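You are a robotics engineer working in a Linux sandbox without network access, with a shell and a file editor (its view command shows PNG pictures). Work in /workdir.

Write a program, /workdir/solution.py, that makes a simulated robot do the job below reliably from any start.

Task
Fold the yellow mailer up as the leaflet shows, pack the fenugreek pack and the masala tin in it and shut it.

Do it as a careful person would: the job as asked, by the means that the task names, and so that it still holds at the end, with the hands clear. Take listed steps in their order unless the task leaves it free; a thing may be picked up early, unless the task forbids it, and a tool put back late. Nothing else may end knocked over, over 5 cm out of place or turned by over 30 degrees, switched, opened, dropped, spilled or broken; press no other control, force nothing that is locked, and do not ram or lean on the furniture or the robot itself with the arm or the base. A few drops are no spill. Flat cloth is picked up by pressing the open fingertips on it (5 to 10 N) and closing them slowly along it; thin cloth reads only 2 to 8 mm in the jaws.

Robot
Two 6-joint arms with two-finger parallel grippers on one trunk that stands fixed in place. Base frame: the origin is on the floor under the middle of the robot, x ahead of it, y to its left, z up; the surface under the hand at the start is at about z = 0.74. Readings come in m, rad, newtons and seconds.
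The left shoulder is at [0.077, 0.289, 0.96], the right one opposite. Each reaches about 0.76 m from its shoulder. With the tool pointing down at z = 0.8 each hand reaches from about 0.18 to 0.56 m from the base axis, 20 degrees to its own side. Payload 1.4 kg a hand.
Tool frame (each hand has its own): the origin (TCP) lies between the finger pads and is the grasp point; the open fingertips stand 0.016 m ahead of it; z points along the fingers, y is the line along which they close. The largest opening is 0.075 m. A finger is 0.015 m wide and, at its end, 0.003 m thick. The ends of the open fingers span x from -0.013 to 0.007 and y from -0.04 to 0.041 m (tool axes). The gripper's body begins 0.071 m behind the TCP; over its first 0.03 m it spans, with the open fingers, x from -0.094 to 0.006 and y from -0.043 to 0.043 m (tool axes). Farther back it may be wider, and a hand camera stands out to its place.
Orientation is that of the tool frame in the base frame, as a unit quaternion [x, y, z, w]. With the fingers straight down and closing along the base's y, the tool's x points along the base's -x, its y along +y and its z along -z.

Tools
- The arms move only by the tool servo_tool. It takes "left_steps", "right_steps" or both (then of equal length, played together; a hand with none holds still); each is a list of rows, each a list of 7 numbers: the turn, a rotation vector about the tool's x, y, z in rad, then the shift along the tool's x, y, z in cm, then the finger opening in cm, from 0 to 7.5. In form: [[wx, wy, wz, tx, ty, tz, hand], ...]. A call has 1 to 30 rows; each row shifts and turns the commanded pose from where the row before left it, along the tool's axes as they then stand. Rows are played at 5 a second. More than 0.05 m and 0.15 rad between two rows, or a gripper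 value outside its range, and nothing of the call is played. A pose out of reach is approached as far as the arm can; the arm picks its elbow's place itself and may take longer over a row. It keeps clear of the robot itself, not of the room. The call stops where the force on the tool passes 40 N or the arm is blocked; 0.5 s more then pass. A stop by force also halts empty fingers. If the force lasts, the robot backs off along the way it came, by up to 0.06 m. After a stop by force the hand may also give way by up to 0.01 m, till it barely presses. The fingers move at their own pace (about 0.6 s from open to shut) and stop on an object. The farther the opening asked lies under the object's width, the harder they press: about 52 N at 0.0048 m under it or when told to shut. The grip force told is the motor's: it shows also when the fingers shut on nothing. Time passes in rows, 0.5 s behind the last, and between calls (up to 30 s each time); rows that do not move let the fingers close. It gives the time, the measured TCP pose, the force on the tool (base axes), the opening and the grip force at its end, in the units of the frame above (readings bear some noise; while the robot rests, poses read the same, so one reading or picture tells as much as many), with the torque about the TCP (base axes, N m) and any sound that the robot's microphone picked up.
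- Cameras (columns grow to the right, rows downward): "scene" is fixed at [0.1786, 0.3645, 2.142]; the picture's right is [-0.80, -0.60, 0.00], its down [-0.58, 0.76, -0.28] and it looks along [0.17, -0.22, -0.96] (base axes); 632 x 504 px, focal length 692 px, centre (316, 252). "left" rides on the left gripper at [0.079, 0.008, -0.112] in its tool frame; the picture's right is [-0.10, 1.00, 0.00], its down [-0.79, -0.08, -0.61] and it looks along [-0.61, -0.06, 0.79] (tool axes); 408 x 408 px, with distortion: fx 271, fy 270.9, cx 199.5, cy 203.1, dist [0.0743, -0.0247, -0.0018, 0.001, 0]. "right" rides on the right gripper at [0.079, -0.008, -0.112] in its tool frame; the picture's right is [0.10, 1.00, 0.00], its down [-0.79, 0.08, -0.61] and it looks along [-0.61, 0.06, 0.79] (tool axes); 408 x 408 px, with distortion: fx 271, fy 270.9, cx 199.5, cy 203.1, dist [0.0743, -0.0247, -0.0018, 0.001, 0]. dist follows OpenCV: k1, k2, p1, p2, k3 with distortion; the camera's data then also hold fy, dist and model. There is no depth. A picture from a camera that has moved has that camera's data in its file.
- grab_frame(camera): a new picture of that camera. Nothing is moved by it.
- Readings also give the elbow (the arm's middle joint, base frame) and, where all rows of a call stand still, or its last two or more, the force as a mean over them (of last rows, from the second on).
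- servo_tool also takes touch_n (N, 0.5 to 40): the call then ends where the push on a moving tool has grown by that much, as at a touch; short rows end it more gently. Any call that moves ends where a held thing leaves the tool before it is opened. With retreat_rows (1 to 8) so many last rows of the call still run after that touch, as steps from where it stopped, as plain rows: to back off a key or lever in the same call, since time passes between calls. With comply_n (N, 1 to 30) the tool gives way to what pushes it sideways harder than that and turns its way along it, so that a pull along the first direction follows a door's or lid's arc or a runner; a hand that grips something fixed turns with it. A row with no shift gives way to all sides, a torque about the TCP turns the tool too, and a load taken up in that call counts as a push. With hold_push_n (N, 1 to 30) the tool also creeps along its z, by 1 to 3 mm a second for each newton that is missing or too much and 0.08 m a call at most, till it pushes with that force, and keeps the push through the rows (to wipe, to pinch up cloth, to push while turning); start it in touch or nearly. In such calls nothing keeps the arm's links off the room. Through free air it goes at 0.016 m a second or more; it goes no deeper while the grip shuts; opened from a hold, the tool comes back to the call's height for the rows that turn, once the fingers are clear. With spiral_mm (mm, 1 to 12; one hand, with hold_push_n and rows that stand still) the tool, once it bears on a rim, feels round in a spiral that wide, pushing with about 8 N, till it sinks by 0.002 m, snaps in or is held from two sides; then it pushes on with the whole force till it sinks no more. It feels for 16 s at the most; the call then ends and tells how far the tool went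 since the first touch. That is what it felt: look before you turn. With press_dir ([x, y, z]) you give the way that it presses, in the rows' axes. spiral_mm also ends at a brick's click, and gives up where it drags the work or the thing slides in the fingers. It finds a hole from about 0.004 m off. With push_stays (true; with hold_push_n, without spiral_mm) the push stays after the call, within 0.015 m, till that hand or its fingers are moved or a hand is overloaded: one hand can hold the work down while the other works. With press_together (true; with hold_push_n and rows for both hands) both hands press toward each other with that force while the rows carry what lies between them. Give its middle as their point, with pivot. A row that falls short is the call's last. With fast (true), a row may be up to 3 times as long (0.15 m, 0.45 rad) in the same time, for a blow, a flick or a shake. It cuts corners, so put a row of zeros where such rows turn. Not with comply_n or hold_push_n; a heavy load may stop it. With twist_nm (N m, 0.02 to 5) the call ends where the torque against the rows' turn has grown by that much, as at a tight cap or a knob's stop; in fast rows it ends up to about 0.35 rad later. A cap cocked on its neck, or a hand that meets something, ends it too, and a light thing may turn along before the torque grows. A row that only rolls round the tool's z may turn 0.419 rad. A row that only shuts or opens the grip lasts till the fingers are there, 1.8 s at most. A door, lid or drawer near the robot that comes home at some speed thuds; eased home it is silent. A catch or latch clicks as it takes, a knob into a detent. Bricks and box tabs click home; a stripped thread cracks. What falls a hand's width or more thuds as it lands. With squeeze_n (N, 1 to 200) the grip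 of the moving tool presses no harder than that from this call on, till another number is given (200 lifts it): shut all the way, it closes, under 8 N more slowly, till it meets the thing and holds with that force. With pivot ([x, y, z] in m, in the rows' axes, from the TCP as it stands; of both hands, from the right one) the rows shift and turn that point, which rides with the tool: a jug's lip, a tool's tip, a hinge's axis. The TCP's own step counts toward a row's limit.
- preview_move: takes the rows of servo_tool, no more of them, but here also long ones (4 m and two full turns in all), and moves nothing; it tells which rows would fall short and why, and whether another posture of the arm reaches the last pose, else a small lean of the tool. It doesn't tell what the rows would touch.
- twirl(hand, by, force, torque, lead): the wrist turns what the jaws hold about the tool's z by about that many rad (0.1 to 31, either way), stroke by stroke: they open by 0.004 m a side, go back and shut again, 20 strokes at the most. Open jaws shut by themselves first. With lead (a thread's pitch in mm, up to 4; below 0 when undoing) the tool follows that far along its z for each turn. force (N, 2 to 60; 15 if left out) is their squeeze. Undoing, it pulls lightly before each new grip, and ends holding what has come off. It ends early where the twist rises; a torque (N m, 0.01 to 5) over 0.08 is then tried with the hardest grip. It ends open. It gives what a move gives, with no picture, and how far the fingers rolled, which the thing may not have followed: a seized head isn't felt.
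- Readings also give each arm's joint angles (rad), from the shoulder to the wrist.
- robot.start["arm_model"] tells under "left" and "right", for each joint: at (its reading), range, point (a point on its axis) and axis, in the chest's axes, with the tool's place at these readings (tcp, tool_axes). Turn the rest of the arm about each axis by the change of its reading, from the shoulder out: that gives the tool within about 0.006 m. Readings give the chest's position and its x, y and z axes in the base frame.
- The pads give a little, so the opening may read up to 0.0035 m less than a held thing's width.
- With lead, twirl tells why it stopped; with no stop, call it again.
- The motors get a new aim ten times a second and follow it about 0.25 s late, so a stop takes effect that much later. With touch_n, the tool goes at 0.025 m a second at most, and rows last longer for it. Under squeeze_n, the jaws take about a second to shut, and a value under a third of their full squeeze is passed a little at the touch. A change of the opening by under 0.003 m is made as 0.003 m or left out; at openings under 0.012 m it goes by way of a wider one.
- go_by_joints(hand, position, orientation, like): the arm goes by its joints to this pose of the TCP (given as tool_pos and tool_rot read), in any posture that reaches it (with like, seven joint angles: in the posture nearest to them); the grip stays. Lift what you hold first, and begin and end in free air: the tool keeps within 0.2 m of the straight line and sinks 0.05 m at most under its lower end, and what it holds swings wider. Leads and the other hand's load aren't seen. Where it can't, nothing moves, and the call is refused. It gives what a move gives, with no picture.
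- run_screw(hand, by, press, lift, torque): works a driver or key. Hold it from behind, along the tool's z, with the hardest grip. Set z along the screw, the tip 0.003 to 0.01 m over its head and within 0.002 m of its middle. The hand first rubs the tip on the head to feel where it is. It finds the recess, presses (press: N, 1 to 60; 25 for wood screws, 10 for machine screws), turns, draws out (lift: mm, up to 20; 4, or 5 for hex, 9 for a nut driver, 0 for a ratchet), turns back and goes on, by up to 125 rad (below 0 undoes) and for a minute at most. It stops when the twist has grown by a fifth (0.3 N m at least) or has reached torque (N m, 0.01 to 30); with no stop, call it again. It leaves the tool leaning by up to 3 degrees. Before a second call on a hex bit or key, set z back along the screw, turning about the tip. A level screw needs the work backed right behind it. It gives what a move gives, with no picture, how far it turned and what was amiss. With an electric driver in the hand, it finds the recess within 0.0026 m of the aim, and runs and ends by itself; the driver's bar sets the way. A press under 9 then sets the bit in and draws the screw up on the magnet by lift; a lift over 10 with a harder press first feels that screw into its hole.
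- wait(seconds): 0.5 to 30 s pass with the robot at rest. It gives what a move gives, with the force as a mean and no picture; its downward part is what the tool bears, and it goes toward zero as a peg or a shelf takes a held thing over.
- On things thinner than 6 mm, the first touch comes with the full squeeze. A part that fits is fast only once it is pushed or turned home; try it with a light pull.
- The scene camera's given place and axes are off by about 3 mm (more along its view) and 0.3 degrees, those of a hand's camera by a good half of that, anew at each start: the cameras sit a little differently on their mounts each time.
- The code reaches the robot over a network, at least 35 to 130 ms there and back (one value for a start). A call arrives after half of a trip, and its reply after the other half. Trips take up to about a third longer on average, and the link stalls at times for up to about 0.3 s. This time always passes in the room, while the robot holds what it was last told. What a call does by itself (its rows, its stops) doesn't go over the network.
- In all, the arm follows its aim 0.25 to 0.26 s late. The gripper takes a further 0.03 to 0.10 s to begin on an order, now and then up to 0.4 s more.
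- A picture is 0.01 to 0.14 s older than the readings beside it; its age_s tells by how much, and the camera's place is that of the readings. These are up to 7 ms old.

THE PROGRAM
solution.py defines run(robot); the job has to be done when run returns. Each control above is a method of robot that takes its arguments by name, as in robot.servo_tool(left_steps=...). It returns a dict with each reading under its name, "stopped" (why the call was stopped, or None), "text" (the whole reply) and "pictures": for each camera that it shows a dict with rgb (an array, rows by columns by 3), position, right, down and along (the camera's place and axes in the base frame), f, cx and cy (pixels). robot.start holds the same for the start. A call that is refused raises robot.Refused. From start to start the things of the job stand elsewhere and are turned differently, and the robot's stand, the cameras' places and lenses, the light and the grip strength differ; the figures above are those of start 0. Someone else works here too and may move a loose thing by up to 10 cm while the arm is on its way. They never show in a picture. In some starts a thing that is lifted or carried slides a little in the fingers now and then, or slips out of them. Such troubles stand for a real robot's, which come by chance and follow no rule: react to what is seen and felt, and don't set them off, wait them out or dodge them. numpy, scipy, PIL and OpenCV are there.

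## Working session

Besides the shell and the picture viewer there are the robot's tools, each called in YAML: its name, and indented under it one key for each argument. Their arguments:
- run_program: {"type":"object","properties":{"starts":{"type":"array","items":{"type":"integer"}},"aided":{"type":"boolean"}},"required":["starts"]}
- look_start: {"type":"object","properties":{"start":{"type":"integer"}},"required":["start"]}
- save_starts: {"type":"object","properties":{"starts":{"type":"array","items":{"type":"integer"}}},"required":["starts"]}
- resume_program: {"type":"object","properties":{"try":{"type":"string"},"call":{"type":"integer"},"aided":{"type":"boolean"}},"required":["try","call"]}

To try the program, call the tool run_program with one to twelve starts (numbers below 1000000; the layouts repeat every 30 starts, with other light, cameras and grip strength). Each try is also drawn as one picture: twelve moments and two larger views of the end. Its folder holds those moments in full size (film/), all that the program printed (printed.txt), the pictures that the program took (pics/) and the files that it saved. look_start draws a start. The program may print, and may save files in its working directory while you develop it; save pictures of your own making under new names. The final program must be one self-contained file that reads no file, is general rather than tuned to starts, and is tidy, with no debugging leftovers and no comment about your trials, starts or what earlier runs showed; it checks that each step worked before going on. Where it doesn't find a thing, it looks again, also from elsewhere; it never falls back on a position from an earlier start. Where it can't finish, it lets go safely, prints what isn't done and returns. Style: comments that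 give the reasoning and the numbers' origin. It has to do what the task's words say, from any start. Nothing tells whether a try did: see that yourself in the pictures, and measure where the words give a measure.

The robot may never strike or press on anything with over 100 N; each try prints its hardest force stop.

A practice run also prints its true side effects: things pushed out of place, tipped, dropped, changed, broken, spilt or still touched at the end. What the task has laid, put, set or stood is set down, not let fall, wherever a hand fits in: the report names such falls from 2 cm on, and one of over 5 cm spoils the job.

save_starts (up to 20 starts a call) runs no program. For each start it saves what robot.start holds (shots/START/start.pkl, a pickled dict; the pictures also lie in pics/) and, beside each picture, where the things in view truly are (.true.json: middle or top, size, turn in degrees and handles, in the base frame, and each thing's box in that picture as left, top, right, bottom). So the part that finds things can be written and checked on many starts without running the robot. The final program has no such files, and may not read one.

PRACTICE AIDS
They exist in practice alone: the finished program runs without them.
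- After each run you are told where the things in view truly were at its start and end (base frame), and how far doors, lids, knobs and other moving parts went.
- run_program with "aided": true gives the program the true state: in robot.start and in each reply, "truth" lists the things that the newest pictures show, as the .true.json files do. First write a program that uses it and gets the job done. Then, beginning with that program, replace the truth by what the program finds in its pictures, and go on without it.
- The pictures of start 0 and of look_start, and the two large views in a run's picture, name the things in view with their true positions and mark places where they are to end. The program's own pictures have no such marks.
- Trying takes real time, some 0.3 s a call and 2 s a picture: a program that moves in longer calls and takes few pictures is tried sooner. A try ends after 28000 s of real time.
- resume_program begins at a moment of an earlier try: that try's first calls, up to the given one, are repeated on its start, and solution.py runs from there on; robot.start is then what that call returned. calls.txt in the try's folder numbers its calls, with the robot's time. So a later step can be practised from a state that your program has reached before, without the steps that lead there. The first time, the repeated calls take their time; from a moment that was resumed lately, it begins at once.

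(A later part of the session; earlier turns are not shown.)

View /workdir/v/a.png

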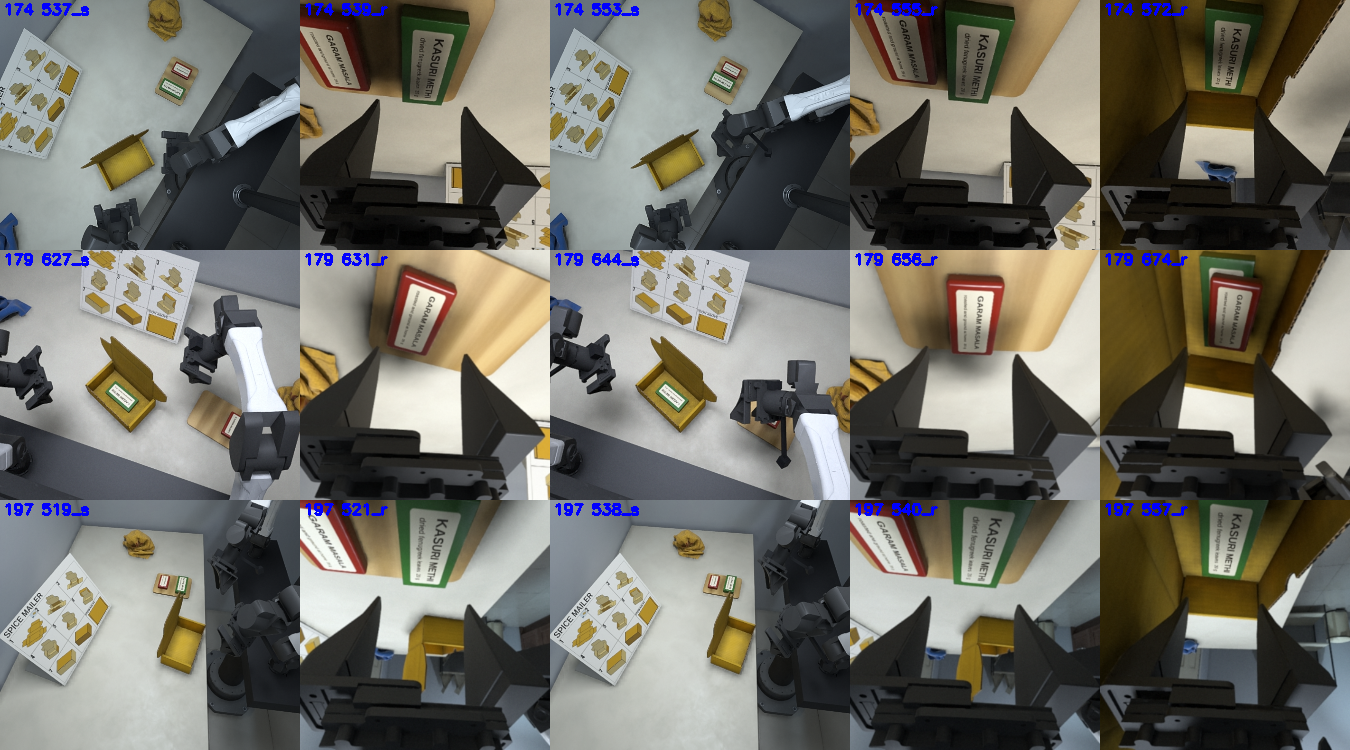

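run_program:
  starts: [180,181,183,184,185,186,187,189,190,191,199,200]

```text
start 180: the program ran to its end; ended at 1310 s after 671 calls; force stops 0; side effects: none; picture: runs/117_start180/film.png
truly, at the start (base frame, m): yellow mailer middle [0.398, 0.166, 0.741], turned -63.0 degrees; fenugreek pack middle [0.498, -0.222, 0.758], turned -40.0 degrees; yellow mailer inside top [0.402, 0.168, 0.743], turned -63.0 degrees; masala tin middle [0.438, -0.294, 0.758], turned -40.0 degrees; yellow mailer front wall middle [0.316, 0.124, 0.741], turned to 0.0 degrees (shut 90.0, open 0.0); yellow mailer left front ear middle [0.259, 0.238, 0.741], turned to -0.0 degrees (shut 90.0, open 0.0); yellow mailer right front ear middle [0.374, 0.011, 0.741], turned to -0.0 degrees (shut 90.0, open 0.0); yellow mailer left outer wall middle [0.338, 0.287, 0.741], turned to 0.0 degrees (shut 90.0, open 0.0); yellow mailer right outer wall middle [0.459, 0.046, 0.741], turned to 0.0 degrees (shut 90.0, open 0.0); yellow mailer back wall middle [0.482, 0.208, 0.741], turned to -0.0 degrees (shut 90.0, open 0.0); yellow mailer left wall top middle [0.322, 0.318, 0.741], turned to 0.0 degrees (shut 90.0, open 0.0); yellow mailer right wall top middle [0.475, 0.015, 0.741], turned to 0.0 degrees (shut 90.0, open 0.0); yellow mailer left inner wall middle [0.306, 0.348, 0.741], turned to 0.0 degrees (shut 90.0, open 0.0); yellow mailer left back ear middle [0.423, 0.321, 0.741], turned to 0.0 degrees (shut 90.0, open 0.0); yellow mailer right back ear middle [0.538, 0.094, 0.741], turned to 0.0 degrees (shut 90.0, open 0.0); yellow mailer right inner wall middle [0.491, -0.016, 0.741], turned to 0.0 degrees (shut 90.0, open 0.0)
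truly, at the end (base frame, m): yellow mailer front wall middle [0.357, 0.364, 0.773], turned to 89.2 degrees (shut 90.0, open 0.0); yellow mailer tuck flap middle [0.359, 0.361, 0.772], turned to 88.6 degrees (shut 90.0, open 0.0); yellow mailer lid middle [0.401, 0.32, 0.802], turned to 91.0 degrees (shut 90.0, open 0.0); yellow mailer left wall top middle [0.471, 0.391, 0.805], turned to 85.4 degrees (shut 90.0, open 0.0); yellow mailer right wall top middle [0.33, 0.249, 0.805], turned to 87.4 degrees (shut 90.0, open 0.0); yellow mailer left lid wing middle [0.465, 0.384, 0.779], turned to 93.0 degrees (shut 90.0, open 0.0); yellow mailer right lid wing middle [0.336, 0.255, 0.779], turned to 91.1 degrees (shut 90.0, open 0.0); yellow mailer left inner wall middle [0.469, 0.388, 0.774], turned to 93.9 degrees (shut 90.0, open 0.0); yellow mailer right inner wall middle [0.332, 0.252, 0.774], turned to 91.9 degrees (shut 90.0, open 0.0); yellow mailer right outer wall middle [0.327, 0.246, 0.773], turned to 89.6 degrees (shut 90.0, open 0.0); yellow mailer left outer wall middle [0.474, 0.393, 0.773], turned to 89.6 degrees (shut 90.0, open 0.0); yellow mailer back wall middle [0.443, 0.277, 0.773], turned to 91.2 degrees (shut 90.0, open 0.0); bamboo board middle [0.468, -0.258, 0.744], turned -40.0 degrees; mailer leaflet middle [0.848, 0.05, 0.873], turned -98.0 degrees
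truly, parts that move: yellow mailer front wall turns from 90 (shut) to 0 (open) degrees: 0 at the start, 0 to 139.6 on the way, 89.2 at the end; yellow mailer left front ear turns from 90 (shut) to 0 (open) degrees: -0 at the start, -6.9 to 142.8 on the way, 89.5 at the end; yellow mailer right front ear turns from 90 (shut) to 0 (open) degrees: -0 at the start, -6.9 to 141.6 on the way, 89.5 at the end; yellow mailer left outer wall turns from 90 (shut) to 0 (open) degrees: 0 at the start, -0.1 to 90.4 on the way, 89.6 at the end; yellow mailer right outer wall turns from 90 (shut) to 0 (open) degrees: 0 at the start, -0.1 to 90.4 on the way, 89.6 at the end; yellow mailer back wall turns from 90 (shut) to 0 (open) degrees: -0 at the start, -0 to 144.4 on the way, 91.2 at the end; yellow mailer left wall top turns from 90 (shut) to 0 (open) degrees: 0 at the start, 0 to 98.1 on the way, 85.4 at the end; yellow mailer right wall top turns from 90 (shut) to 0 (open) degrees: 0 at the start, 0 to 98.1 on the way, 87.4 at the end
Step: lift the back wall
Step: lift the front wall
Step: lift the lid
Step: stand the back wall up
Step: fold the left front ear in
Step: fold the left back ear in
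Step: fold the right front ear in
Step: fold the right back ear in
Step: fold the right back ear in, once more
Step: raise the right wall
Step: raise the left wall
Step: lock the right wall
Step: lock the left wall
Step: pack the fenugreek pack
Step: pack the masala tin
Step: fold the right wing
Step: fold the left wing
Step: bend the flap
Step: shut the lid
The mailer is folded, packed and shut.

start 181: the program ran to its end; ended at 1441 s after 731 calls; force stops 0; side effects: none; picture: runs/117_start181/film.png
truly, at the start (base frame, m): yellow mailer middle [0.367, 0.189, 0.741], turned -80.0 degrees; fenugreek pack middle [0.497, -0.226, 0.758], turned 131.0 degrees; yellow mailer inside top [0.371, 0.19, 0.743], turned -80.0 degrees; masala tin middle [0.567, -0.164, 0.758], turned 131.0 degrees; yellow mailer front wall middle [0.276, 0.172, 0.741], turned to 0.0 degrees (shut 90.0, open 0.0); yellow mailer right front ear middle [0.3, 0.047, 0.741], turned to -0.0 degrees (shut 90.0, open 0.0); yellow mailer right outer wall middle [0.391, 0.056, 0.741], turned to 0.0 degrees (shut 90.0, open 0.0); yellow mailer left front ear middle [0.254, 0.298, 0.741], turned to -0.0 degrees (shut 90.0, open 0.0); yellow mailer right wall top middle [0.398, 0.022, 0.741], turned to 0.0 degrees (shut 90.0, open 0.0); yellow mailer back wall middle [0.459, 0.206, 0.741], turned to -0.0 degrees (shut 90.0, open 0.0); yellow mailer left outer wall middle [0.343, 0.322, 0.741], turned to 0.0 degrees (shut 90.0, open 0.0); yellow mailer right inner wall middle [0.404, -0.012, 0.741], turned to 0.0 degrees (shut 90.0, open 0.0); yellow mailer right back ear middle [0.48, 0.08, 0.741], turned to 0.0 degrees (shut 90.0, open 0.0); yellow mailer left wall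 top middle [0.337, 0.356, 0.741], turned to 0.0 degrees (shut 90.0, open 0.0); yellow mailer left back ear middle [0.434, 0.331, 0.741], turned to 0.0 degrees (shut 90.0, open 0.0); yellow mailer left inner wall middle [0.33, 0.39, 0.741], turned to 0.0 degrees (shut 90.0, open 0.0)
truly, at the end (base frame, m): yellow mailer middle [0.421, 0.32, 0.741], turned -136.0 degrees; yellow mailer front wall middle [0.378, 0.364, 0.773], turned to 89.2 degrees (shut 90.0, open 0.0); yellow mailer tuck flap middle [0.38, 0.362, 0.772], turned to 88.6 degrees (shut 90.0, open 0.0); yellow mailer lid middle [0.421, 0.32, 0.802], turned to 91.0 degrees (shut 90.0, open 0.0); yellow mailer right wall top middle [0.349, 0.25, 0.805], turned to 85.0 degrees (shut 90.0, open 0.0); yellow mailer left wall top middle [0.493, 0.39, 0.805], turned to 87.7 degrees (shut 90.0, open 0.0); yellow mailer right lid wing middle [0.356, 0.257, 0.779], turned to 93.7 degrees (shut 90.0, open 0.0); yellow mailer right inner wall middle [0.352, 0.253, 0.774], turned to 94.3 degrees (shut 90.0, open 0.0); yellow mailer right outer wall middle [0.347, 0.248, 0.773], turned to 89.6 degrees (shut 90.0, open 0.0); yellow mailer left lid wing middle [0.487, 0.384, 0.779], turned to 90.0 degrees (shut 90.0, open 0.0); yellow mailer left inner wall middle [0.49, 0.387, 0.774], turned to 91.6 degrees (shut 90.0, open 0.0); yellow mailer left outer wall middle [0.495, 0.392, 0.773], turned to 89.6 degrees (shut 90.0, open 0.0); yellow mailer back wall middle [0.463, 0.276, 0.773], turned to 91.2 degrees (shut 90.0, open 0.0); bamboo board middle [0.532, -0.195, 0.744], turned 131.0 degrees; mailer leaflet middle [0.785, 0.202, 0.873], turned -86.0 degrees
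truly, parts that move: yellow mailer front wall turns from 90 (shut) to 0 (open) degrees: 0 at the start, 0 to 139.3 on the way, 89.2 at the end; yellow mailer right front ear turns from 90 (shut) to 0 (open) degrees: -0 at the start, -6.7 to 140.6 on the way, 89.5 at the end; yellow mailer right outer wall turns from 90 (shut) to 0 (open) degrees: 0 at the start, -0.1 to 90.4 on the way, 89.6 at the end; yellow mailer left front ear turns from 90 (shut) to 0 (open) degrees: -0 at the start, -6.7 to 147.3 on the way, 89.5 at the end; yellow mailer right wall top turns from 90 (shut) to 0 (open) degrees: 0 at the start, 0 to 98.8 on the way, 85 at the end; yellow mailer back wall turns from 90 (shut) to 0 (open) degrees: -0 at the start, -4.9 to 144.6 on the way, 91.2 at the end; yellow mailer left outer wall turns from 90 (shut) to 0 (open) degrees: 0 at the start, -2.1 to 90.4 on the way, 89.6 at the end; yellow mailer right inner wall turns from 90 (shut) to 0 (open) degrees: 0 at the start, 0 to 111 on the way, 94.3 at the end
Step: lift the back wall
Step: lift the front wall
Step: stand the front wall up
Step: lift the lid
Step: stand the back wall up
Step: fold the left front ear in
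Step: fold the left back ear in
Step: fold the right front ear in
Step: fold the right back ear in
Step: raise the right wall
Step: raise the left wall
Step: lock the right wall
Step: lock the left wall
Step: pack the fenugreek pack
Step: pack the masala tin
Step: fold the right wing
Step: fold the left wing
Step: bend the flap
Step: shut the lid
The mailer is folded, packed and shut.

start 183: the program ran to its end; ended at 1313 s after 677 calls; force stops 0; side effects: none; picture: runs/117_start183/film.png
truly, at the start (base frame, m): yellow mailer middle [0.4, 0.069, 0.741], turned -68.0 degrees; fenugreek pack middle [0.519, -0.301, 0.758], turned 84.0 degrees; yellow mailer inside top [0.404, 0.071, 0.743], turned -68.0 degrees; masala tin middle [0.612, -0.311, 0.758], turned 84.0 degrees; yellow mailer left inner wall middle [0.324, 0.259, 0.741], turned to 0.0 degrees (shut 90.0, open 0.0); yellow mailer left wall top middle [0.336, 0.227, 0.741], turned to 0.0 degrees (shut 90.0, open 0.0); yellow mailer left outer wall middle [0.349, 0.195, 0.741], turned to 0.0 degrees (shut 90.0, open 0.0); yellow mailer left back ear middle [0.437, 0.222, 0.741], turned to 0.0 degrees (shut 90.0, open 0.0); yellow mailer left front ear middle [0.267, 0.153, 0.741], turned to -0.0 degrees (shut 90.0, open 0.0); yellow mailer left lid wing middle [0.529, 0.246, 0.741], turned to 0.0 degrees (shut 90.0, open 0.0); bamboo board middle [0.566, -0.306, 0.744], turned 84.0 degrees
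truly, at the end (base frame, m): yellow mailer middle [0.421, 0.069, 0.741], turned -135.0 degrees; yellow mailer front wall middle [0.378, 0.113, 0.773], turned to 89.2 degrees (shut 90.0, open 0.0); yellow mailer tuck flap middle [0.38, 0.111, 0.772], turned to 88.5 degrees (shut 90.0, open 0.0); yellow mailer left wall top middle [0.492, 0.14, 0.804], turned to 92.7 degrees (shut 90.0, open 0.0); yellow mailer left lid wing middle [0.486, 0.133, 0.779], turned to 93.0 degrees (shut 90.0, open 0.0); yellow mailer left inner wall middle [0.49, 0.137, 0.773], turned to 86.7 degrees (shut 90.0, open 0.0); yellow mailer left outer wall middle [0.495, 0.142, 0.773], turned to 89.6 degrees (shut 90.0, open 0.0); yellow mailer lid middle [0.421, 0.069, 0.802], turned to 91.1 degrees (shut 90.0, open 0.0); yellow mailer right wall top middle [0.35, -0.002, 0.805], turned to 89.4 degrees (shut 90.0, open 0.0); yellow mailer back wall middle [0.464, 0.026, 0.773], turned to 91.1 degrees (shut 90.0, open 0.0); yellow mailer right lid wing middle [0.356, 0.004, 0.779], turned to 89.1 degrees (shut 90.0, open 0.0); yellow mailer right outer wall middle [0.348, -0.004, 0.773], turned to 89.6 degrees (shut 90.0, open 0.0); yellow mailer right inner wall middle [0.353, 0.001, 0.774], turned to 90.0 degrees (shut 90.0, open 0.0); bamboo board middle [0.566, -0.306, 0.744], turned 84.0 degrees
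truly, parts that move: yellow mailer left inner wall turns from 90 (shut) to 0 (open) degrees: 0 at the start, -0.2 to 108.9 on the way, 86.7 at the end; yellow mailer left wall top turns from 90 (shut) to 0 (open) degrees: 0 at the start, 0 to 98.3 on the way, 92.7 at the end; yellow mailer left outer wall turns from 90 (shut) to 0 (open) degrees: 0 at the start, -1.8 to 90.4 on the way, 89.6 at the end; yellow mailer left back ear turns from 90 (shut) to 0 (open) degrees: 0 at the start, -20.8 to 137.2 on the way, 89.5 at the end; yellow mailer left front ear turns from 90 (shut) to 0 (open) degrees: -0 at the start, -5.7 to 146.8 on the way, 89.5 at the end; yellow mailer left lid wing turns from 90 (shut) to 0 (open) degrees: 0 at the start, -8 to 161.5 on the way, 93 at the end; yellow mailer right front ear turns from 90 (shut) to 0 (open) degrees: -0 at the start, -5.7 to 142 on the way, 89.5 at the end; yellow mailer right inner wall turns from 90 (shut) to 0 (open) degrees: 0 at the start, 0 to 111.1 on the way, 90 at the end
Step: lift the back wall
Step: lift the front wall
Step: lift the lid
Step: stand the back wall up
Step: fold the left front ear in
Step: fold the left back ear in
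Step: fold the right front ear in
Step: fold the right back ear in
Step: raise the right wall
Step: raise the left wall
Step: lock the right wall
Step: lock the left wall
Step: pack the fenugreek pack
Step: pack the masala tin
Step: fold the right wing
Step: fold the left wing
Step: bend the flap
Step: shut the lid
The mailer is folded, packed and shut.

start 184: the program ran to its end; ended at 1531 s after 774 calls; force stops 0; side effects: none; picture: runs/117_start184/film.png
truly, at the start (base frame, m): yellow mailer middle [0.461, 0.095, 0.741], turned -77.0 degrees; fenugreek pack middle [0.5, -0.307, 0.758], turned -87.0 degrees; yellow mailer inside top [0.465, 0.096, 0.743], turned -77.0 degrees; masala tin middle [0.406, -0.312, 0.758], turned -87.0 degrees; yellow mailer left inner wall middle [0.417, 0.294, 0.741], turned to 0.0 degrees (shut 90.0, open 0.0); yellow mailer left wall top middle [0.424, 0.261, 0.741], turned to 0.0 degrees (shut 90.0, open 0.0); yellow mailer left front ear middle [0.344, 0.2, 0.741], turned to -0.0 degrees (shut 90.0, open 0.0); yellow mailer left outer wall middle [0.432, 0.227, 0.741], turned to 0.0 degrees (shut 90.0, open 0.0); yellow mailer left back ear middle [0.523, 0.239, 0.741], turned to 0.0 degrees (shut 90.0, open 0.0); bamboo board middle [0.453, -0.309, 0.744], turned -87.0 degrees; yellow mailer front wall middle [0.371, 0.075, 0.741], turned to 0.0 degrees (shut 90.0, open 0.0); yellow mailer left lid wing middle [0.617, 0.248, 0.741], turned to 0.0 degrees (shut 90.0, open 0.0)
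truly, at the end (base frame, m): yellow mailer left wall top middle [0.381, 0.281, 0.805], turned to 89.4 degrees (shut 90.0, open 0.0); yellow mailer right front ear middle [0.468, 0.098, 0.772], turned to 89.5 degrees (shut 90.0, open 0.0); yellow mailer right wall top middle [0.497, 0.118, 0.805], turned to 81.4 degrees (shut 90.0, open 0.0); yellow mailer left lid wing middle [0.386, 0.275, 0.779], turned to 90.1 degrees (shut 90.0, open 0.0); yellow mailer left outer wall middle [0.379, 0.284, 0.773], turned to 89.6 degrees (shut 90.0, open 0.0); yellow mailer left inner wall middle [0.383, 0.278, 0.774], turned to 89.9 degrees (shut 90.0, open 0.0); yellow mailer right outer wall middle [0.498, 0.115, 0.773], turned to 89.6 degrees (shut 90.0, open 0.0); yellow mailer right lid wing middle [0.492, 0.125, 0.779], turned to 90.6 degrees (shut 90.0, open 0.0); yellow mailer right inner wall middle [0.494, 0.121, 0.775], turned to 97.8 degrees (shut 90.0, open 0.0); yellow mailer front wall middle [0.388, 0.164, 0.773], turned to 89.2 degrees (shut 90.0, open 0.0); yellow mailer tuck flap middle [0.391, 0.165, 0.772], turned to 88.6 degrees (shut 90.0, open 0.0); yellow mailer lid middle [0.439, 0.2, 0.802], turned to 91.0 degrees (shut 90.0, open 0.0); yellow mailer back wall middle [0.488, 0.234, 0.773], turned to 91.2 degrees (shut 90.0, open 0.0); bamboo board middle [0.453, -0.309, 0.744], turned -87.0 degrees
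truly, parts that move: yellow mailer left inner wall turns from 90 (shut) to 0 (open) degrees: 0 at the start, 0 to 108 on the way, 89.9 at the end; yellow mailer left wall top turns from 90 (shut) to 0 (open) degrees: 0 at the start, 0 to 98.3 on the way, 89.4 at the end; yellow mailer left front ear turns from 90 (shut) to 0 (open) degrees: -0 at the start, -6.7 to 148.2 on the way, 89.5 at the end; yellow mailer left outer wall turns from 90 (shut) to 0 (open) degrees: 0 at the start, -2.2 to 90.4 on the way, 89.6 at the end; yellow mailer left back ear turns from 90 (shut) to 0 (open) degrees: 0 at the start, -21.5 to 138.4 on the way, 89.5 at the end; yellow mailer front wall turns from 90 (shut) to 0 (open) degrees: 0 at the start, 0 to 139.5 on the way, 89.2 at the end; yellow mailer left lid wing turns from 90 (shut) to 0 (open) degrees: 0 at the start, -6.2 to 156.5 on the way, 90.1 at the end; yellow mailer right front ear turns from 90 (shut) to 0 (open) degrees: -0 at the start, -6.7 to 147.2 on the way, 89.5 at the end
Step: lift the back wall
Step: lift the front wall
Step: stand the front wall up
Step: lift the lid
Step: stand the back wall up
Step: fold the left front ear in
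Step: fold the left back ear in
Step: fold the right front ear in
Step: fold the right back ear in
Step: raise the right wall
Step: raise the left wall
Step: lock the right wall
Step: lock the left wall
Step: pack the fenugreek pack
Step: pack the masala tin
Step: fold the right wing
Step: fold the right wing, once more
Step: fold the left wing
Step: bend the flap
Step: shut the lid
The mailer is folded, packed and shut.

start 185: the program ran to its end; ended at 1632 s after 796 calls; force stops 0; side effects: none; picture: runs/117_start185/film.png
truly, at the start (base frame, m): yellow mailer middle [0.369, 0.042, 0.741], turned -112.0 degrees; fenugreek pack middle [0.512, -0.346, 0.758], turned -109.0 degrees; yellow mailer inside top [0.373, 0.04, 0.743], turned -112.0 degrees; masala tin middle [0.423, -0.316, 0.758], turned -109.0 degrees; yellow mailer front wall middle [0.283, 0.076, 0.741], turned to 0.0 degrees (shut 90.0, open 0.0); yellow mailer right front ear middle [0.237, -0.043, 0.741], turned to -0.0 degrees (shut 90.0, open 0.0); bamboo board middle [0.467, -0.331, 0.744], turned -109.0 degrees; yellow mailer right outer wall middle [0.32, -0.084, 0.741], turned to 0.0 degrees (shut 90.0, open 0.0); yellow mailer right inner wall middle [0.294, -0.148, 0.741], turned to 0.0 degrees (shut 90.0, open 0.0); yellow mailer right wall top middle [0.307, -0.116, 0.741], turned to 0.0 degrees (shut 90.0, open 0.0); yellow mailer right back ear middle [0.408, -0.11, 0.741], turned to 0.0 degrees (shut 90.0, open 0.0); yellow mailer right lid wing middle [0.499, -0.134, 0.741], turned to 0.0 degrees (shut 90.0, open 0.0); yellow mailer left front ear middle [0.331, 0.194, 0.741], turned to -0.0 degrees (shut 90.0, open 0.0); yellow mailer back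 wall middle [0.456, 0.008, 0.741], turned to -0.0 degrees (shut 90.0, open 0.0); yellow mailer left outer wall middle [0.419, 0.167, 0.741], turned to 0.0 degrees (shut 90.0, open 0.0); yellow mailer left wall top middle [0.432, 0.2, 0.741], turned to 0.0 degrees (shut 90.0, open 0.0)
truly, at the end (base frame, m): yellow mailer middle [0.353, 0.201, 0.741], turned -97.0 degrees; fenugreek pack middle [0.364, 0.186, 0.752], turned 81.0 degrees; yellow mailer inside top [0.357, 0.2, 0.743], turned -97.0 degrees; masala tin middle [0.356, 0.195, 0.77], turned 82.0 degrees; yellow mailer right lid wing middle [0.361, 0.108, 0.856], turned to 93.0 degrees (shut 90.0, open 0.0); yellow mailer left lid wing middle [0.396, 0.307, 0.859], turned to 36.3 degrees (shut 90.0, open 0.0); yellow mailer right wall top middle [0.34, 0.101, 0.805], turned to 88.5 degrees (shut 90.0, open 0.0); yellow mailer left wall top middle [0.365, 0.3, 0.805], turned to 90.4 degrees (shut 90.0, open 0.0); yellow mailer left front ear middle [0.331, 0.304, 0.772], turned to 89.5 degrees (shut 90.0, open 0.0); yellow mailer tuck flap middle [0.369, 0.199, 0.946], turned to 0.8 degrees (shut 90.0, open 0.0); yellow mailer left outer wall middle [0.366, 0.303, 0.773], turned to 89.6 degrees (shut 90.0, open 0.0); yellow mailer right outer wall middle [0.34, 0.098, 0.773], turned to 89.6 degrees (shut 90.0, open 0.0); yellow mailer left inner wall middle [0.365, 0.296, 0.773], turned to 89.0 degrees (shut 90.0, open 0.0); yellow mailer right inner wall middle [0.341, 0.105, 0.774], turned to 90.8 degrees (shut 90.0, open 0.0); yellow mailer lid middle [0.395, 0.195, 0.862], turned to 16.0 degrees (shut 90.0, open 0.0); yellow mailer front wall middle [0.291, 0.208, 0.773], turned to 89.2 degrees (shut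 90.0, open 0.0)
truly, parts that move: yellow mailer front wall turns from 90 (shut) to 0 (open) degrees: 0 at the start, 0 to 140.1 on the way, 89.2 at the end; yellow mailer right front ear turns from 90 (shut) to 0 (open) degrees: -0 at the start, -7.9 to 137.3 on the way, 89.6 at the end; yellow mailer right outer wall turns from 90 (shut) to 0 (open) degrees: 0 at the start, 0 to 90.4 on the way, 89.6 at the end; yellow mailer right inner wall turns from 90 (shut) to 0 (open) degrees: 0 at the start, 0 to 108.8 on the way, 90.8 at the end; yellow mailer right wall top turns from 90 (shut) to 0 (open) degrees: 0 at the start, -0.1 to 98.2 on the way, 88.5 at the end; yellow mailer right back ear turns from 90 (shut) to 0 (open) degrees: 0 at the start, -20.5 to 141.4 on the way, 89.6 at the end; yellow mailer right lid wing turns from 90 (shut) to 0 (open) degrees: 0 at the start, 0 to 161.4 on the way, 93 at the end; yellow mailer left front ear turns from 90 (shut) to 0 (open) degrees: -0 at the start, -7.9 to 145.5 on the way, 89.5 at the end
Step: lift the back wall
Step: lift the front wall
Step: stand the front wall up
Step: lift the lid
Step: stand the back wall up
Step: fold the left front ear in
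Step: fold the left back ear in
Step: fold the right front ear in
Step: fold the right back ear in
Step: raise the right wall
Step: raise the left wall
Step: lock the right wall
Step: lock the left wall
Step: pack the fenugreek pack
Step: pack the masala tin
Step: fold the right wing
Step: fold the right wing, once more
Step: fold the left wing
Step: fold the left wing, once more
Broken off: no way to get at it
Step: fold the left wing, once more
Broken off: no way to get at it
Step: fold the left wing, once more
Broken off: no way to get at it
Step: fold the left wing, once more
Broken off: no way to get at it
Trouble in shutting the lid: could not fold the left wing
Step: fold the left wing
Broken off: no way to get at it
Step: fold the left wing, once more
Broken off: no way to get at it
Step: fold the left wing, once more
Broken off: no way to get at it
Step: fold the left wing, once more
Broken off: no way to get at it
Step: fold the left wing, once more
Broken off: no way to get at it
Trouble in shutting the lid: could not fold the left wing
Step: fold the left wing
Broken off: no way to get at it
Step: fold the left wing, once more
Broken off: no way to get at it
Step: fold the left wing, once more
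Broken off: no way to get at it
Step: fold the left wing, once more
Broken off: no way to get at it
Step: fold the left wing, once more
Broken off: no way to get at it
Trouble in shutting the lid: could not fold the left wing
Not done: shutting the lid

start 186: the program ran to its end; ended at 1411 s after 707 calls; force stops 0; side effects: none; picture: runs/117_start186/film.png
truly, at the start (base frame, m): yellow mailer middle [0.447, 0.14, 0.741], turned -123.0 degrees; fenugreek pack middle [0.542, -0.228, 0.758], turned -63.0 degrees; yellow mailer inside top [0.45, 0.138, 0.743], turned -123.0 degrees; masala tin middle [0.458, -0.271, 0.758], turned -63.0 degrees; yellow mailer right front ear middle [0.301, 0.083, 0.741], turned to -0.0 degrees (shut 90.0, open 0.0); yellow mailer right outer wall middle [0.374, 0.026, 0.741], turned to 0.0 degrees (shut 90.0, open 0.0); yellow mailer front wall middle [0.369, 0.19, 0.741], turned to 0.0 degrees (shut 90.0, open 0.0); yellow mailer right wall top middle [0.355, -0.003, 0.741], turned to 0.0 degrees (shut 90.0, open 0.0); yellow mailer right inner wall middle [0.336, -0.032, 0.741], turned to 0.0 degrees (shut 90.0, open 0.0); yellow mailer right back ear middle [0.455, -0.017, 0.741], turned to 0.0 degrees (shut 90.0, open 0.0); yellow mailer back wall middle [0.525, 0.089, 0.741], turned to -0.0 degrees (shut 90.0, open 0.0); yellow mailer left front ear middle [0.439, 0.296, 0.741], turned to -0.0 degrees (shut 90.0, open 0.0); yellow mailer left outer wall middle [0.52, 0.253, 0.741], turned to 0.0 degrees (shut 90.0, open 0.0); yellow mailer right lid wing middle [0.54, -0.058, 0.741], turned to 0.0 degrees (shut 90.0, open 0.0); yellow mailer left wall top middle [0.539, 0.282, 0.741],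 turned to 0.0 degrees (shut 90.0, open 0.0); yellow mailer lid middle [0.602, 0.04, 0.741], turned to -0.0 degrees (shut 90.0, open 0.0)
truly, at the end (base frame, m): yellow mailer right wall top middle [0.357, 0.01, 0.805], turned to 84.3 degrees (shut 90.0, open 0.0); yellow mailer left front ear middle [0.481, 0.171, 0.772], turned to 89.5 degrees (shut 90.0, open 0.0); yellow mailer front wall middle [0.389, 0.124, 0.773], turned to 89.2 degrees (shut 90.0, open 0.0); yellow mailer right lid wing middle [0.364, 0.015, 0.779], turned to 89.5 degrees (shut 90.0, open 0.0); yellow mailer tuck flap middle [0.391, 0.121, 0.772], turned to 88.6 degrees (shut 90.0, open 0.0); yellow mailer right outer wall middle [0.355, 0.008, 0.773], turned to 89.6 degrees (shut 90.0, open 0.0); yellow mailer right inner wall middle [0.36, 0.013, 0.774], turned to 95.0 degrees (shut 90.0, open 0.0); yellow mailer left wall top middle [0.505, 0.146, 0.804], turned to 90.7 degrees (shut 90.0, open 0.0); yellow mailer back wall middle [0.472, 0.034, 0.773], turned to 91.2 degrees (shut 90.0, open 0.0); yellow mailer left lid wing middle [0.499, 0.141, 0.779], turned to 89.5 degrees (shut 90.0, open 0.0); yellow mailer left outer wall middle [0.507, 0.148, 0.773], turned to 89.6 degrees (shut 90.0, open 0.0); yellow mailer left inner wall middle [0.502, 0.144, 0.773], turned to 88.7 degrees (shut 90.0, open 0.0); yellow mailer lid middle [0.431, 0.078, 0.802], turned to 91.0 degrees (shut 90.0, open 0.0); bamboo board middle [0.5, -0.249, 0.744], turned -63.0 degrees
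truly, parts that move: yellow mailer right front ear turns from 90 (shut) to 0 (open) degrees: -0 at the start, -7.1 to 136.7 on the way, 89.5 at the end; yellow mailer right outer wall turns from 90 (shut) to 0 (open) degrees: 0 at the start, -0.1 to 90.4 on the way, 89.6 at the end; yellow mailer front wall turns from 90 (shut) to 0 (open) degrees: 0 at the start, 0 to 139.7 on the way, 89.2 at the end; yellow mailer right wall top turns from 90 (shut) to 0 (open) degrees: 0 at the start, -0.2 to 99 on the way, 84.3 at the end; yellow mailer right inner wall turns from 90 (shut) to 0 (open) degrees: 0 at the start, -0.4 to 110.7 on the way, 95 at the end; yellow mailer right back ear turns from 90 (shut) to 0 (open) degrees: 0 at the start, -20.8 to 152.4 on the way, 89.5 at the end; yellow mailer back wall turns from 90 (shut) to 0 (open) degrees: -0 at the start, -0 to 145.2 on the way, 91.2 at the end; yellow mailer left front ear turns from 90 (shut) to 0 (open) degrees: -0 at the start, -7.1 to 144 on the way, 89.5 at the end
Step: lift the back wall
Step: lift the front wall
Step: lift the lid
Step: stand the back wall up
Step: fold the left front ear in
Step: fold the left back ear in
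Step: fold the right front ear in
Step: fold the right back ear in
Step: fold the right back ear in, once more
Step: raise the right wall
Step: raise the left wall
Step: lock the right wall
Step: lock the left wall
Step: pack the fenugreek pack
Step: pack the masala tin
Step: fold the right wing
Step: fold the right wing, once more
Step: fold the left wing
Step: bend the flap
Step: shut the lid
The mailer is folded, packed and shut.

start 187: the program ran to its end; ended at 1535 s after 820 calls; force stops 0; side effects: none; picture: runs/117_start187/film.png
truly, at the start (base frame, m): yellow mailer middle [0.386, 0.103, 0.742], turned -111.0 degrees; fenugreek pack middle [0.363, -0.203, 0.758], turned 52.0 degrees; yellow mailer inside top [0.39, 0.102, 0.743], turned -111.0 degrees; masala tin middle [0.438, -0.261, 0.758], turned 52.0 degrees; yellow mailer front wall middle [0.299, 0.136, 0.742], turned to -0.0 degrees (shut 90.0, open 0.0); yellow mailer right front ear middle [0.255, 0.017, 0.742], turned to -0.0 degrees (shut 90.0, open 0.0); yellow mailer left front ear middle [0.345, 0.255, 0.742], turned to -0.0 degrees (shut 90.0, open 0.0); yellow mailer right outer wall middle [0.338, -0.023, 0.742], turned to -0.0 degrees (shut 90.0, open 0.0); yellow mailer left outer wall middle [0.434, 0.229, 0.742], turned to -0.0 degrees (shut 90.0, open 0.0); yellow mailer back wall middle [0.473, 0.07, 0.742], turned to -0.0 degrees (shut 90.0, open 0.0); yellow mailer right wall top middle [0.325, -0.056, 0.742], turned to 0.0 degrees (shut 90.0, open 0.0); yellow mailer left wall top middle [0.446, 0.262, 0.742], turned to 0.0 degrees (shut 90.0, open 0.0); yellow mailer right back ear middle [0.426, -0.048, 0.742], turned to -0.0 degrees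 (shut 90.0, open 0.0); yellow mailer right inner wall middle [0.313, -0.088, 0.742], turned to 0.0 degrees (shut 90.0, open 0.0); yellow mailer left back ear middle [0.517, 0.19, 0.742], turned to 0.0 degrees (shut 90.0, open 0.0); yellow mailer left inner wall middle [0.458, 0.294, 0.742], turned to 0.0 degrees (shut 90.0, open 0.0)
truly, at the end (base frame, m): yellow mailer middle [0.439, 0.32, 0.741], turned -136.0 degrees; yellow mailer front wall middle [0.396, 0.364, 0.773], turned to 89.2 degrees (shut 90.0, open 0.0); yellow mailer tuck flap middle [0.398, 0.362, 0.772], turned to 88.6 degrees (shut 90.0, open 0.0); yellow mailer lid middle [0.439, 0.32, 0.802], turned to 91.0 degrees (shut 90.0, open 0.0); yellow mailer right wall top middle [0.367, 0.25, 0.805], turned to 85.5 degrees (shut 90.0, open 0.0); yellow mailer right lid wing middle [0.374, 0.256, 0.779], turned to 90.8 degrees (shut 90.0, open 0.0); yellow mailer left wall top middle [0.511, 0.39, 0.805], turned to 81.9 degrees (shut 90.0, open 0.0); yellow mailer right inner wall middle [0.37, 0.253, 0.774], turned to 93.8 degrees (shut 90.0, open 0.0); yellow mailer right outer wall middle [0.365, 0.248, 0.773], turned to 89.6 degrees (shut 90.0, open 0.0); yellow mailer left inner wall middle [0.508, 0.387, 0.774], turned to 97.3 degrees (shut 90.0, open 0.0); yellow mailer left outer wall middle [0.513, 0.392, 0.773], turned to 89.6 degrees (shut 90.0, open 0.0); yellow mailer back wall middle [0.481, 0.276, 0.773], turned to 91.2 degrees (shut 90.0, open 0.0); bamboo board middle [0.401, -0.233, 0.744], turned 52.0 degrees; mailer leaflet middle [0.863, 0.055, 0.873], turned -106.0 degrees
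truly, parts that move: yellow mailer front wall turns from 90 (shut) to 0 (open) degrees: -0 at the start, -0 to 139.4 on the way, 89.2 at the end; yellow mailer right front ear turns from 90 (shut) to 0 (open) degrees: -0 at the start, -6.7 to 144.2 on the way, 89.6 at the end; yellow mailer left front ear turns from 90 (shut) to 0 (open) degrees: -0 at the start, -6.7 to 137.6 on the way, 89.5 at the end; yellow mailer right outer wall turns from 90 (shut) to 0 (open) degrees: -0 at the start, -1.1 to 90.4 on the way, 89.6 at the end; yellow mailer left outer wall turns from 90 (shut) to 0 (open) degrees: -0 at the start, -0.1 to 90.4 on the way, 89.6 at the end; yellow mailer back wall turns from 90 (shut) to 0 (open) degrees: -0 at the start, -0 to 145.5 on the way, 91.2 at the end; yellow mailer right wall top turns from 90 (shut) to 0 (open) degrees: 0 at the start, -0.4 to 93.5 on the way, 85.5 at the end; yellow mailer left wall top turns from 90 (shut) to 0 (open) degrees: 0 at the start, -0.7 to 98.1 on the way, 81.9 at the end
Step: lift the back wall
Step: lift the front wall
Step: stand the front wall up
Step: lift the lid
Step: stand the back wall up
Step: fold the left front ear in
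Step: fold the left back ear in
Step: fold the left back ear in, once more
Step: fold the right front ear in
Step: fold the right back ear in
Step: raise the right wall
Step: raise the left wall
Step: raise the left wall, once more
Step: raise the left wall, once more
Step: raise the left wall, once more
Step: lock the right wall
Step: lock the left wall
Step: pack the fenugreek pack
Broken off: the fenugreek pack is out of reach
Step: pack the fenugreek pack, once more
Broken off: the right arm is in the way
Step: pack the fenugreek pack, once more
Step: pack the masala tin
Step: fold the right wing
Step: fold the left wing
Step: bend the flap
Step: shut the lid
The mailer is folded, packed and shut.

start 189: the program ran to its end; ended at 1340 s after 690 calls; force stops 0; side effects: none; picture: runs/117_start189/film.png
truly, at the start (base frame, m): yellow mailer middle [0.345, 0.129, 0.741], turned -127.0 degrees; fenugreek pack middle [0.378, -0.214, 0.758], turned 109.0 degrees; yellow mailer inside top [0.348, 0.127, 0.743], turned -127.0 degrees; masala tin middle [0.467, -0.184, 0.758], turned 109.0 degrees; bamboo board middle [0.423, -0.199, 0.744], turned 109.0 degrees; yellow mailer right lid wing middle [0.425, -0.074, 0.741], turned to 0.0 degrees (shut 90.0, open 0.0); yellow mailer right back ear middle [0.343, -0.028, 0.741], turned to 0.0 degrees (shut 90.0, open 0.0); yellow mailer front wall middle [0.271, 0.185, 0.741], turned to 0.0 degrees (shut 90.0, open 0.0); yellow mailer right inner wall middle [0.223, -0.035, 0.741], turned to 0.0 degrees (shut 90.0, open 0.0); yellow mailer right wall top middle [0.244, -0.007, 0.741], turned to 0.0 degrees (shut 90.0, open 0.0); yellow mailer right front ear middle [0.196, 0.082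, 0.741], turned to -0.0 degrees (shut 90.0, open 0.0); yellow mailer right outer wall middle [0.264, 0.021, 0.741], turned to 0.0 degrees (shut 90.0, open 0.0); yellow mailer back wall middle [0.42, 0.073, 0.741], turned to -0.0 degrees (shut 90.0, open 0.0); yellow mailer left front ear middle [0.348, 0.286, 0.741], turned to -0.0 degrees (shut 90.0, open 0.0); yellow mailer left outer wall middle [0.426, 0.237, 0.741], turned to 0.0 degrees (shut 90.0, open 0.0); yellow mailer lid middle [0.493, 0.019, 0.741], turned to -0.0 degrees (shut 90.0, open 0.0)
truly, at the end (base frame, m): yellow mailer middle [0.416, 0.317, 0.741], turned -136.0 degrees; yellow mailer front wall middle [0.373, 0.362, 0.773], turned to 89.2 degrees (shut 90.0, open 0.0); yellow mailer tuck flap middle [0.375, 0.36, 0.772], turned to 88.6 degrees (shut 90.0, open 0.0); yellow mailer lid middle [0.416, 0.317, 0.802], turned to 91.0 degrees (shut 90.0, open 0.0); yellow mailer right wall top middle [0.343, 0.248, 0.805], turned to 82.8 degrees (shut 90.0, open 0.0); yellow mailer left wall top middle [0.488, 0.386, 0.804], turned to 91.8 degrees (shut 90.0, open 0.0); yellow mailer right lid wing middle [0.349, 0.254, 0.779], turned to 90.7 degrees (shut 90.0, open 0.0); yellow mailer right inner wall middle [0.346, 0.251, 0.774], turned to 96.5 degrees (shut 90.0, open 0.0); yellow mailer right outer wall middle [0.34, 0.246, 0.773], turned to 89.6 degrees (shut 90.0, open 0.0); yellow mailer left lid wing middle [0.482, 0.38, 0.779], turned to 90.5 degrees (shut 90.0, open 0.0); yellow mailer left inner wall middle [0.485, 0.383, 0.773], turned to 87.5 degrees (shut 90.0, open 0.0); yellow mailer left outer wall middle [0.491, 0.388, 0.773], turned to 89.6 degrees (shut 90.0, open 0.0);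 yellow mailer back wall middle [0.457, 0.273, 0.773], turned to 91.2 degrees (shut 90.0, open 0.0); bamboo board middle [0.423, -0.199, 0.744], turned 109.0 degrees; mailer leaflet middle [0.754, 0.037, 0.873], turned -79.0 degrees; blue napkin middle [0.542, 0.718, 0.765], its own corners [[0.5, 0.726, 0.741], [0.538, 0.828, 0.741], [0.492, 0.737, 0.789], [0.607, 0.594, 0.743]], 21% lying open
truly, parts that move: yellow mailer right lid wing turns from 90 (shut) to 0 (open) degrees: 0 at the start, -0.2 to 157.9 on the way, 90.7 at the end; yellow mailer right back ear turns from 90 (shut) to 0 (open) degrees: 0 at the start, -23.1 to 141.3 on the way, 89.5 at the end; yellow mailer front wall turns from 90 (shut) to 0 (open) degrees: 0 at the start, 0 to 139 on the way, 89.2 at the end; yellow mailer right inner wall turns from 90 (shut) to 0 (open) degrees: 0 at the start, 0 to 111.8 on the way, 96.5 at the end; yellow mailer right wall top turns from 90 (shut) to 0 (open) degrees: 0 at the start, 0 to 97.8 on the way, 82.8 at the end; yellow mailer right front ear turns from 90 (shut) to 0 (open) degrees: -0 at the start, -6.5 to 141.1 on the way, 89.5 at the end; yellow mailer right outer wall turns from 90 (shut) to 0 (open) degrees: 0 at the start, 0 to 90.5 on the way, 89.6 at the end; yellow mailer back wall turns from 90 (shut) to 0 (open) degrees: -0 at the start, -0 to 146.1 on the way, 91.2 at the end
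Step: lift the back wall
Step: lift the front wall
Step: stand the front wall up
Step: lift the lid
Step: stand the back wall up
Step: fold the left front ear in
Step: fold the left back ear in
Step: fold the right front ear in
Step: fold the right back ear in
Step: raise the right wall
Step: raise the left wall
Step: lock the right wall
Step: lock the left wall
Step: pack the fenugreek pack
Step: pack the masala tin
Step: fold the right wing
Step: fold the left wing
Step: bend the flap
Step: shut the lid
The mailer is folded, packed and shut.

start 190: the program ran to its end; ended at 1451 s after 753 calls; force stops 0; side effects: none; picture: runs/117_start190/film.png
truly, at the start (base frame, m): yellow mailer middle [0.498, 0.187, 0.741], turned -65.0 degrees; fenugreek pack middle [0.527, -0.17, 0.758], turned -81.0 degrees; yellow mailer inside top [0.501, 0.188, 0.743], turned -65.0 degrees; masala tin middle [0.434, -0.185, 0.758], turned -81.0 degrees; yellow mailer left front ear middle [0.36, 0.263, 0.741], turned to -0.0 degrees (shut 90.0, open 0.0); yellow mailer front wall middle [0.414, 0.147, 0.741], turned to 0.0 degrees (shut 90.0, open 0.0); yellow mailer left outer wall middle [0.44, 0.309, 0.741], turned to 0.0 degrees (shut 90.0, open 0.0); yellow mailer left wall top middle [0.425, 0.34, 0.741], turned to 0.0 degrees (shut 90.0, open 0.0); yellow mailer left inner wall middle [0.411, 0.371, 0.741], turned to 0.0 degrees (shut 90.0, open 0.0); yellow mailer right front ear middle [0.469, 0.032, 0.741], turned to -0.0 degrees (shut 90.0, open 0.0); yellow mailer left back ear middle [0.526, 0.341, 0.741], turned to 0.0 degrees (shut 90.0, open 0.0); yellow mailer back wall middle [0.582, 0.226, 0.741], turned to -0.0 degrees (shut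 90.0, open 0.0); yellow mailer right outer wall middle [0.555, 0.064, 0.741], turned to 0.0 degrees (shut 90.0, open 0.0); yellow mailer right wall top middle [0.57, 0.033, 0.741], turned to 0.0 degrees (shut 90.0, open 0.0); yellow mailer right back ear middle [0.635, 0.11, 0.741], turned to 0.0 degrees (shut 90.0, open 0.0); yellow mailer right inner wall middle [0.584, 0.002, 0.741], turned to 0.0 degrees (shut 90.0, open 0.0)
truly, at the end (base frame, m): yellow mailer left front ear middle [0.488, 0.181, 0.772], turned to 89.5 degrees (shut 90.0, open 0.0); yellow mailer left wall top middle [0.513, 0.157, 0.804], turned to 93.3 degrees (shut 90.0, open 0.0); yellow mailer right wall top middle [0.372, 0.014, 0.805], turned to 86.0 degrees (shut 90.0, open 0.0); yellow mailer front wall middle [0.398, 0.129, 0.773], turned to 89.3 degrees (shut 90.0, open 0.0); yellow mailer tuck flap middle [0.401, 0.127, 0.772], turned to 88.5 degrees (shut 90.0, open 0.0); yellow mailer left lid wing middle [0.506, 0.149, 0.779], turned to 93.9 degrees (shut 90.0, open 0.0); yellow mailer left outer wall middle [0.515, 0.159, 0.773], turned to 89.6 degrees (shut 90.0, open 0.0); yellow mailer left inner wall middle [0.51, 0.154, 0.773], turned to 86.1 degrees (shut 90.0, open 0.0); bamboo board middle [0.48, -0.177, 0.744], turned -81.0 degrees; yellow mailer right lid wing middle [0.378, 0.019, 0.779], turned to 89.1 degrees (shut 90.0, open 0.0); yellow mailer right outer wall middle [0.37, 0.012, 0.773], turned to 89.6 degrees (shut 90.0, open 0.0); yellow mailer right inner wall middle [0.375, 0.017, 0.774], turned to 93.3 degrees (shut 90.0, open 0.0); yellow mailer lid middle [0.443, 0.085, 0.802], turned to 91.1 degrees (shut 90.0, open 0.0); yellow mailer back wall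 middle [0.486, 0.043, 0.773], turned to 91.1 degrees (shut 90.0, open 0.0)
truly, parts that move: yellow mailer left front ear turns from 90 (shut) to 0 (open) degrees: -0 at the start, -7.3 to 142 on the way, 89.5 at the end; yellow mailer front wall turns from 90 (shut) to 0 (open) degrees: 0 at the start, 0 to 139.8 on the way, 89.3 at the end; yellow mailer left outer wall turns from 90 (shut) to 0 (open) degrees: 0 at the start, -0.7 to 90.4 on the way, 89.6 at the end; yellow mailer left wall top turns from 90 (shut) to 0 (open) degrees: 0 at the start, -0.1 to 98.1 on the way, 93.3 at the end; yellow mailer left inner wall turns from 90 (shut) to 0 (open) degrees: 0 at the start, 0 to 108.7 on the way, 86.1 at the end; yellow mailer right front ear turns from 90 (shut) to 0 (open) degrees: -0 at the start, -7.3 to 144.9 on the way, 89.5 at the end; yellow mailer left back ear turns from 90 (shut) to 0 (open) degrees: 0 at the start, -19 to 140 on the way, 89.5 at the end; yellow mailer back wall turns from 90 (shut) to 0 (open) degrees: -0 at the start, -0 to 144.5 on the way, 91.1 at the end
Step: lift the back wall
Step: lift the front wall
Step: stand the front wall up
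Step: lift the lid
Step: stand the back wall up
Step: fold the left front ear in
Step: fold the left back ear in
Step: fold the right front ear in
Step: fold the right back ear in
Step: raise the right wall
Step: raise the left wall
Step: lock the right wall
Step: lock the left wall
Step: pack the fenugreek pack
Step: pack the masala tin
Step: fold the right wing
Step: fold the left wing
Step: fold the left wing, once more
Step: bend the flap
Step: shut the lid
The mailer is folded, packed and shut.

start 191: the program ran to its end; ended at 1521 s after 720 calls; force stops 0; side effects: none; picture: runs/117_start191/film.png
truly, at the start (base frame, m): yellow mailer middle [0.335, 0.116, 0.741], turned -74.0 degrees; fenugreek pack middle [0.569, -0.305, 0.758], turned -50.0 degrees; yellow mailer inside top [0.339, 0.117, 0.743], turned -74.0 degrees; masala tin middle [0.497, -0.365, 0.758], turned -50.0 degrees; yellow mailer left inner wall middle [0.278, 0.312, 0.741], turned to 0.0 degrees (shut 90.0, open 0.0); yellow mailer left wall top middle [0.288, 0.279, 0.741], turned to 0.0 degrees (shut 90.0, open 0.0); yellow mailer left back ear middle [0.388, 0.264, 0.741], turned to 0.0 degrees (shut 90.0, open 0.0); yellow mailer left lid wing middle [0.481, 0.278, 0.741], turned to 0.0 degrees (shut 90.0, open 0.0); yellow mailer left outer wall middle [0.297, 0.246, 0.741], turned to 0.0 degrees (shut 90.0, open 0.0); blue napkin middle [0.592, 0.618, 0.765], its own corners [[0.55, 0.626, 0.741], [0.588, 0.728, 0.741], [0.542, 0.637, 0.789], [0.657, 0.494, 0.743]], 21% lying open; yellow mailer left front ear middle [0.211, 0.213, 0.741], turned to -0.0 degrees (shut 90.0, open 0.0); yellow mailer back wall middle [0.424, 0.142, 0.741], turned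 to -0.0 degrees (shut 90.0, open 0.0); yellow mailer lid middle [0.512, 0.167, 0.741], turned to 0.0 degrees (shut 90.0, open 0.0); bamboo board middle [0.533, -0.335, 0.744], turned -50.0 degrees; yellow t-shirt middle [0.583, -0.591, 0.772], its own corners (two of the hem, then the upper outer ends) [[0.504, -0.595, 0.741], [0.576, -0.587, 0.741], [0.632, -0.689, 0.741], [0.528, -0.514, 0.741]], the middle of its top edge [0.667, -0.614, 0.745], 21% lying open; yellow mailer tuck flap middle [0.596, 0.191, 0.741], turned to -0.0 degrees (shut 90.0, open 0.0)
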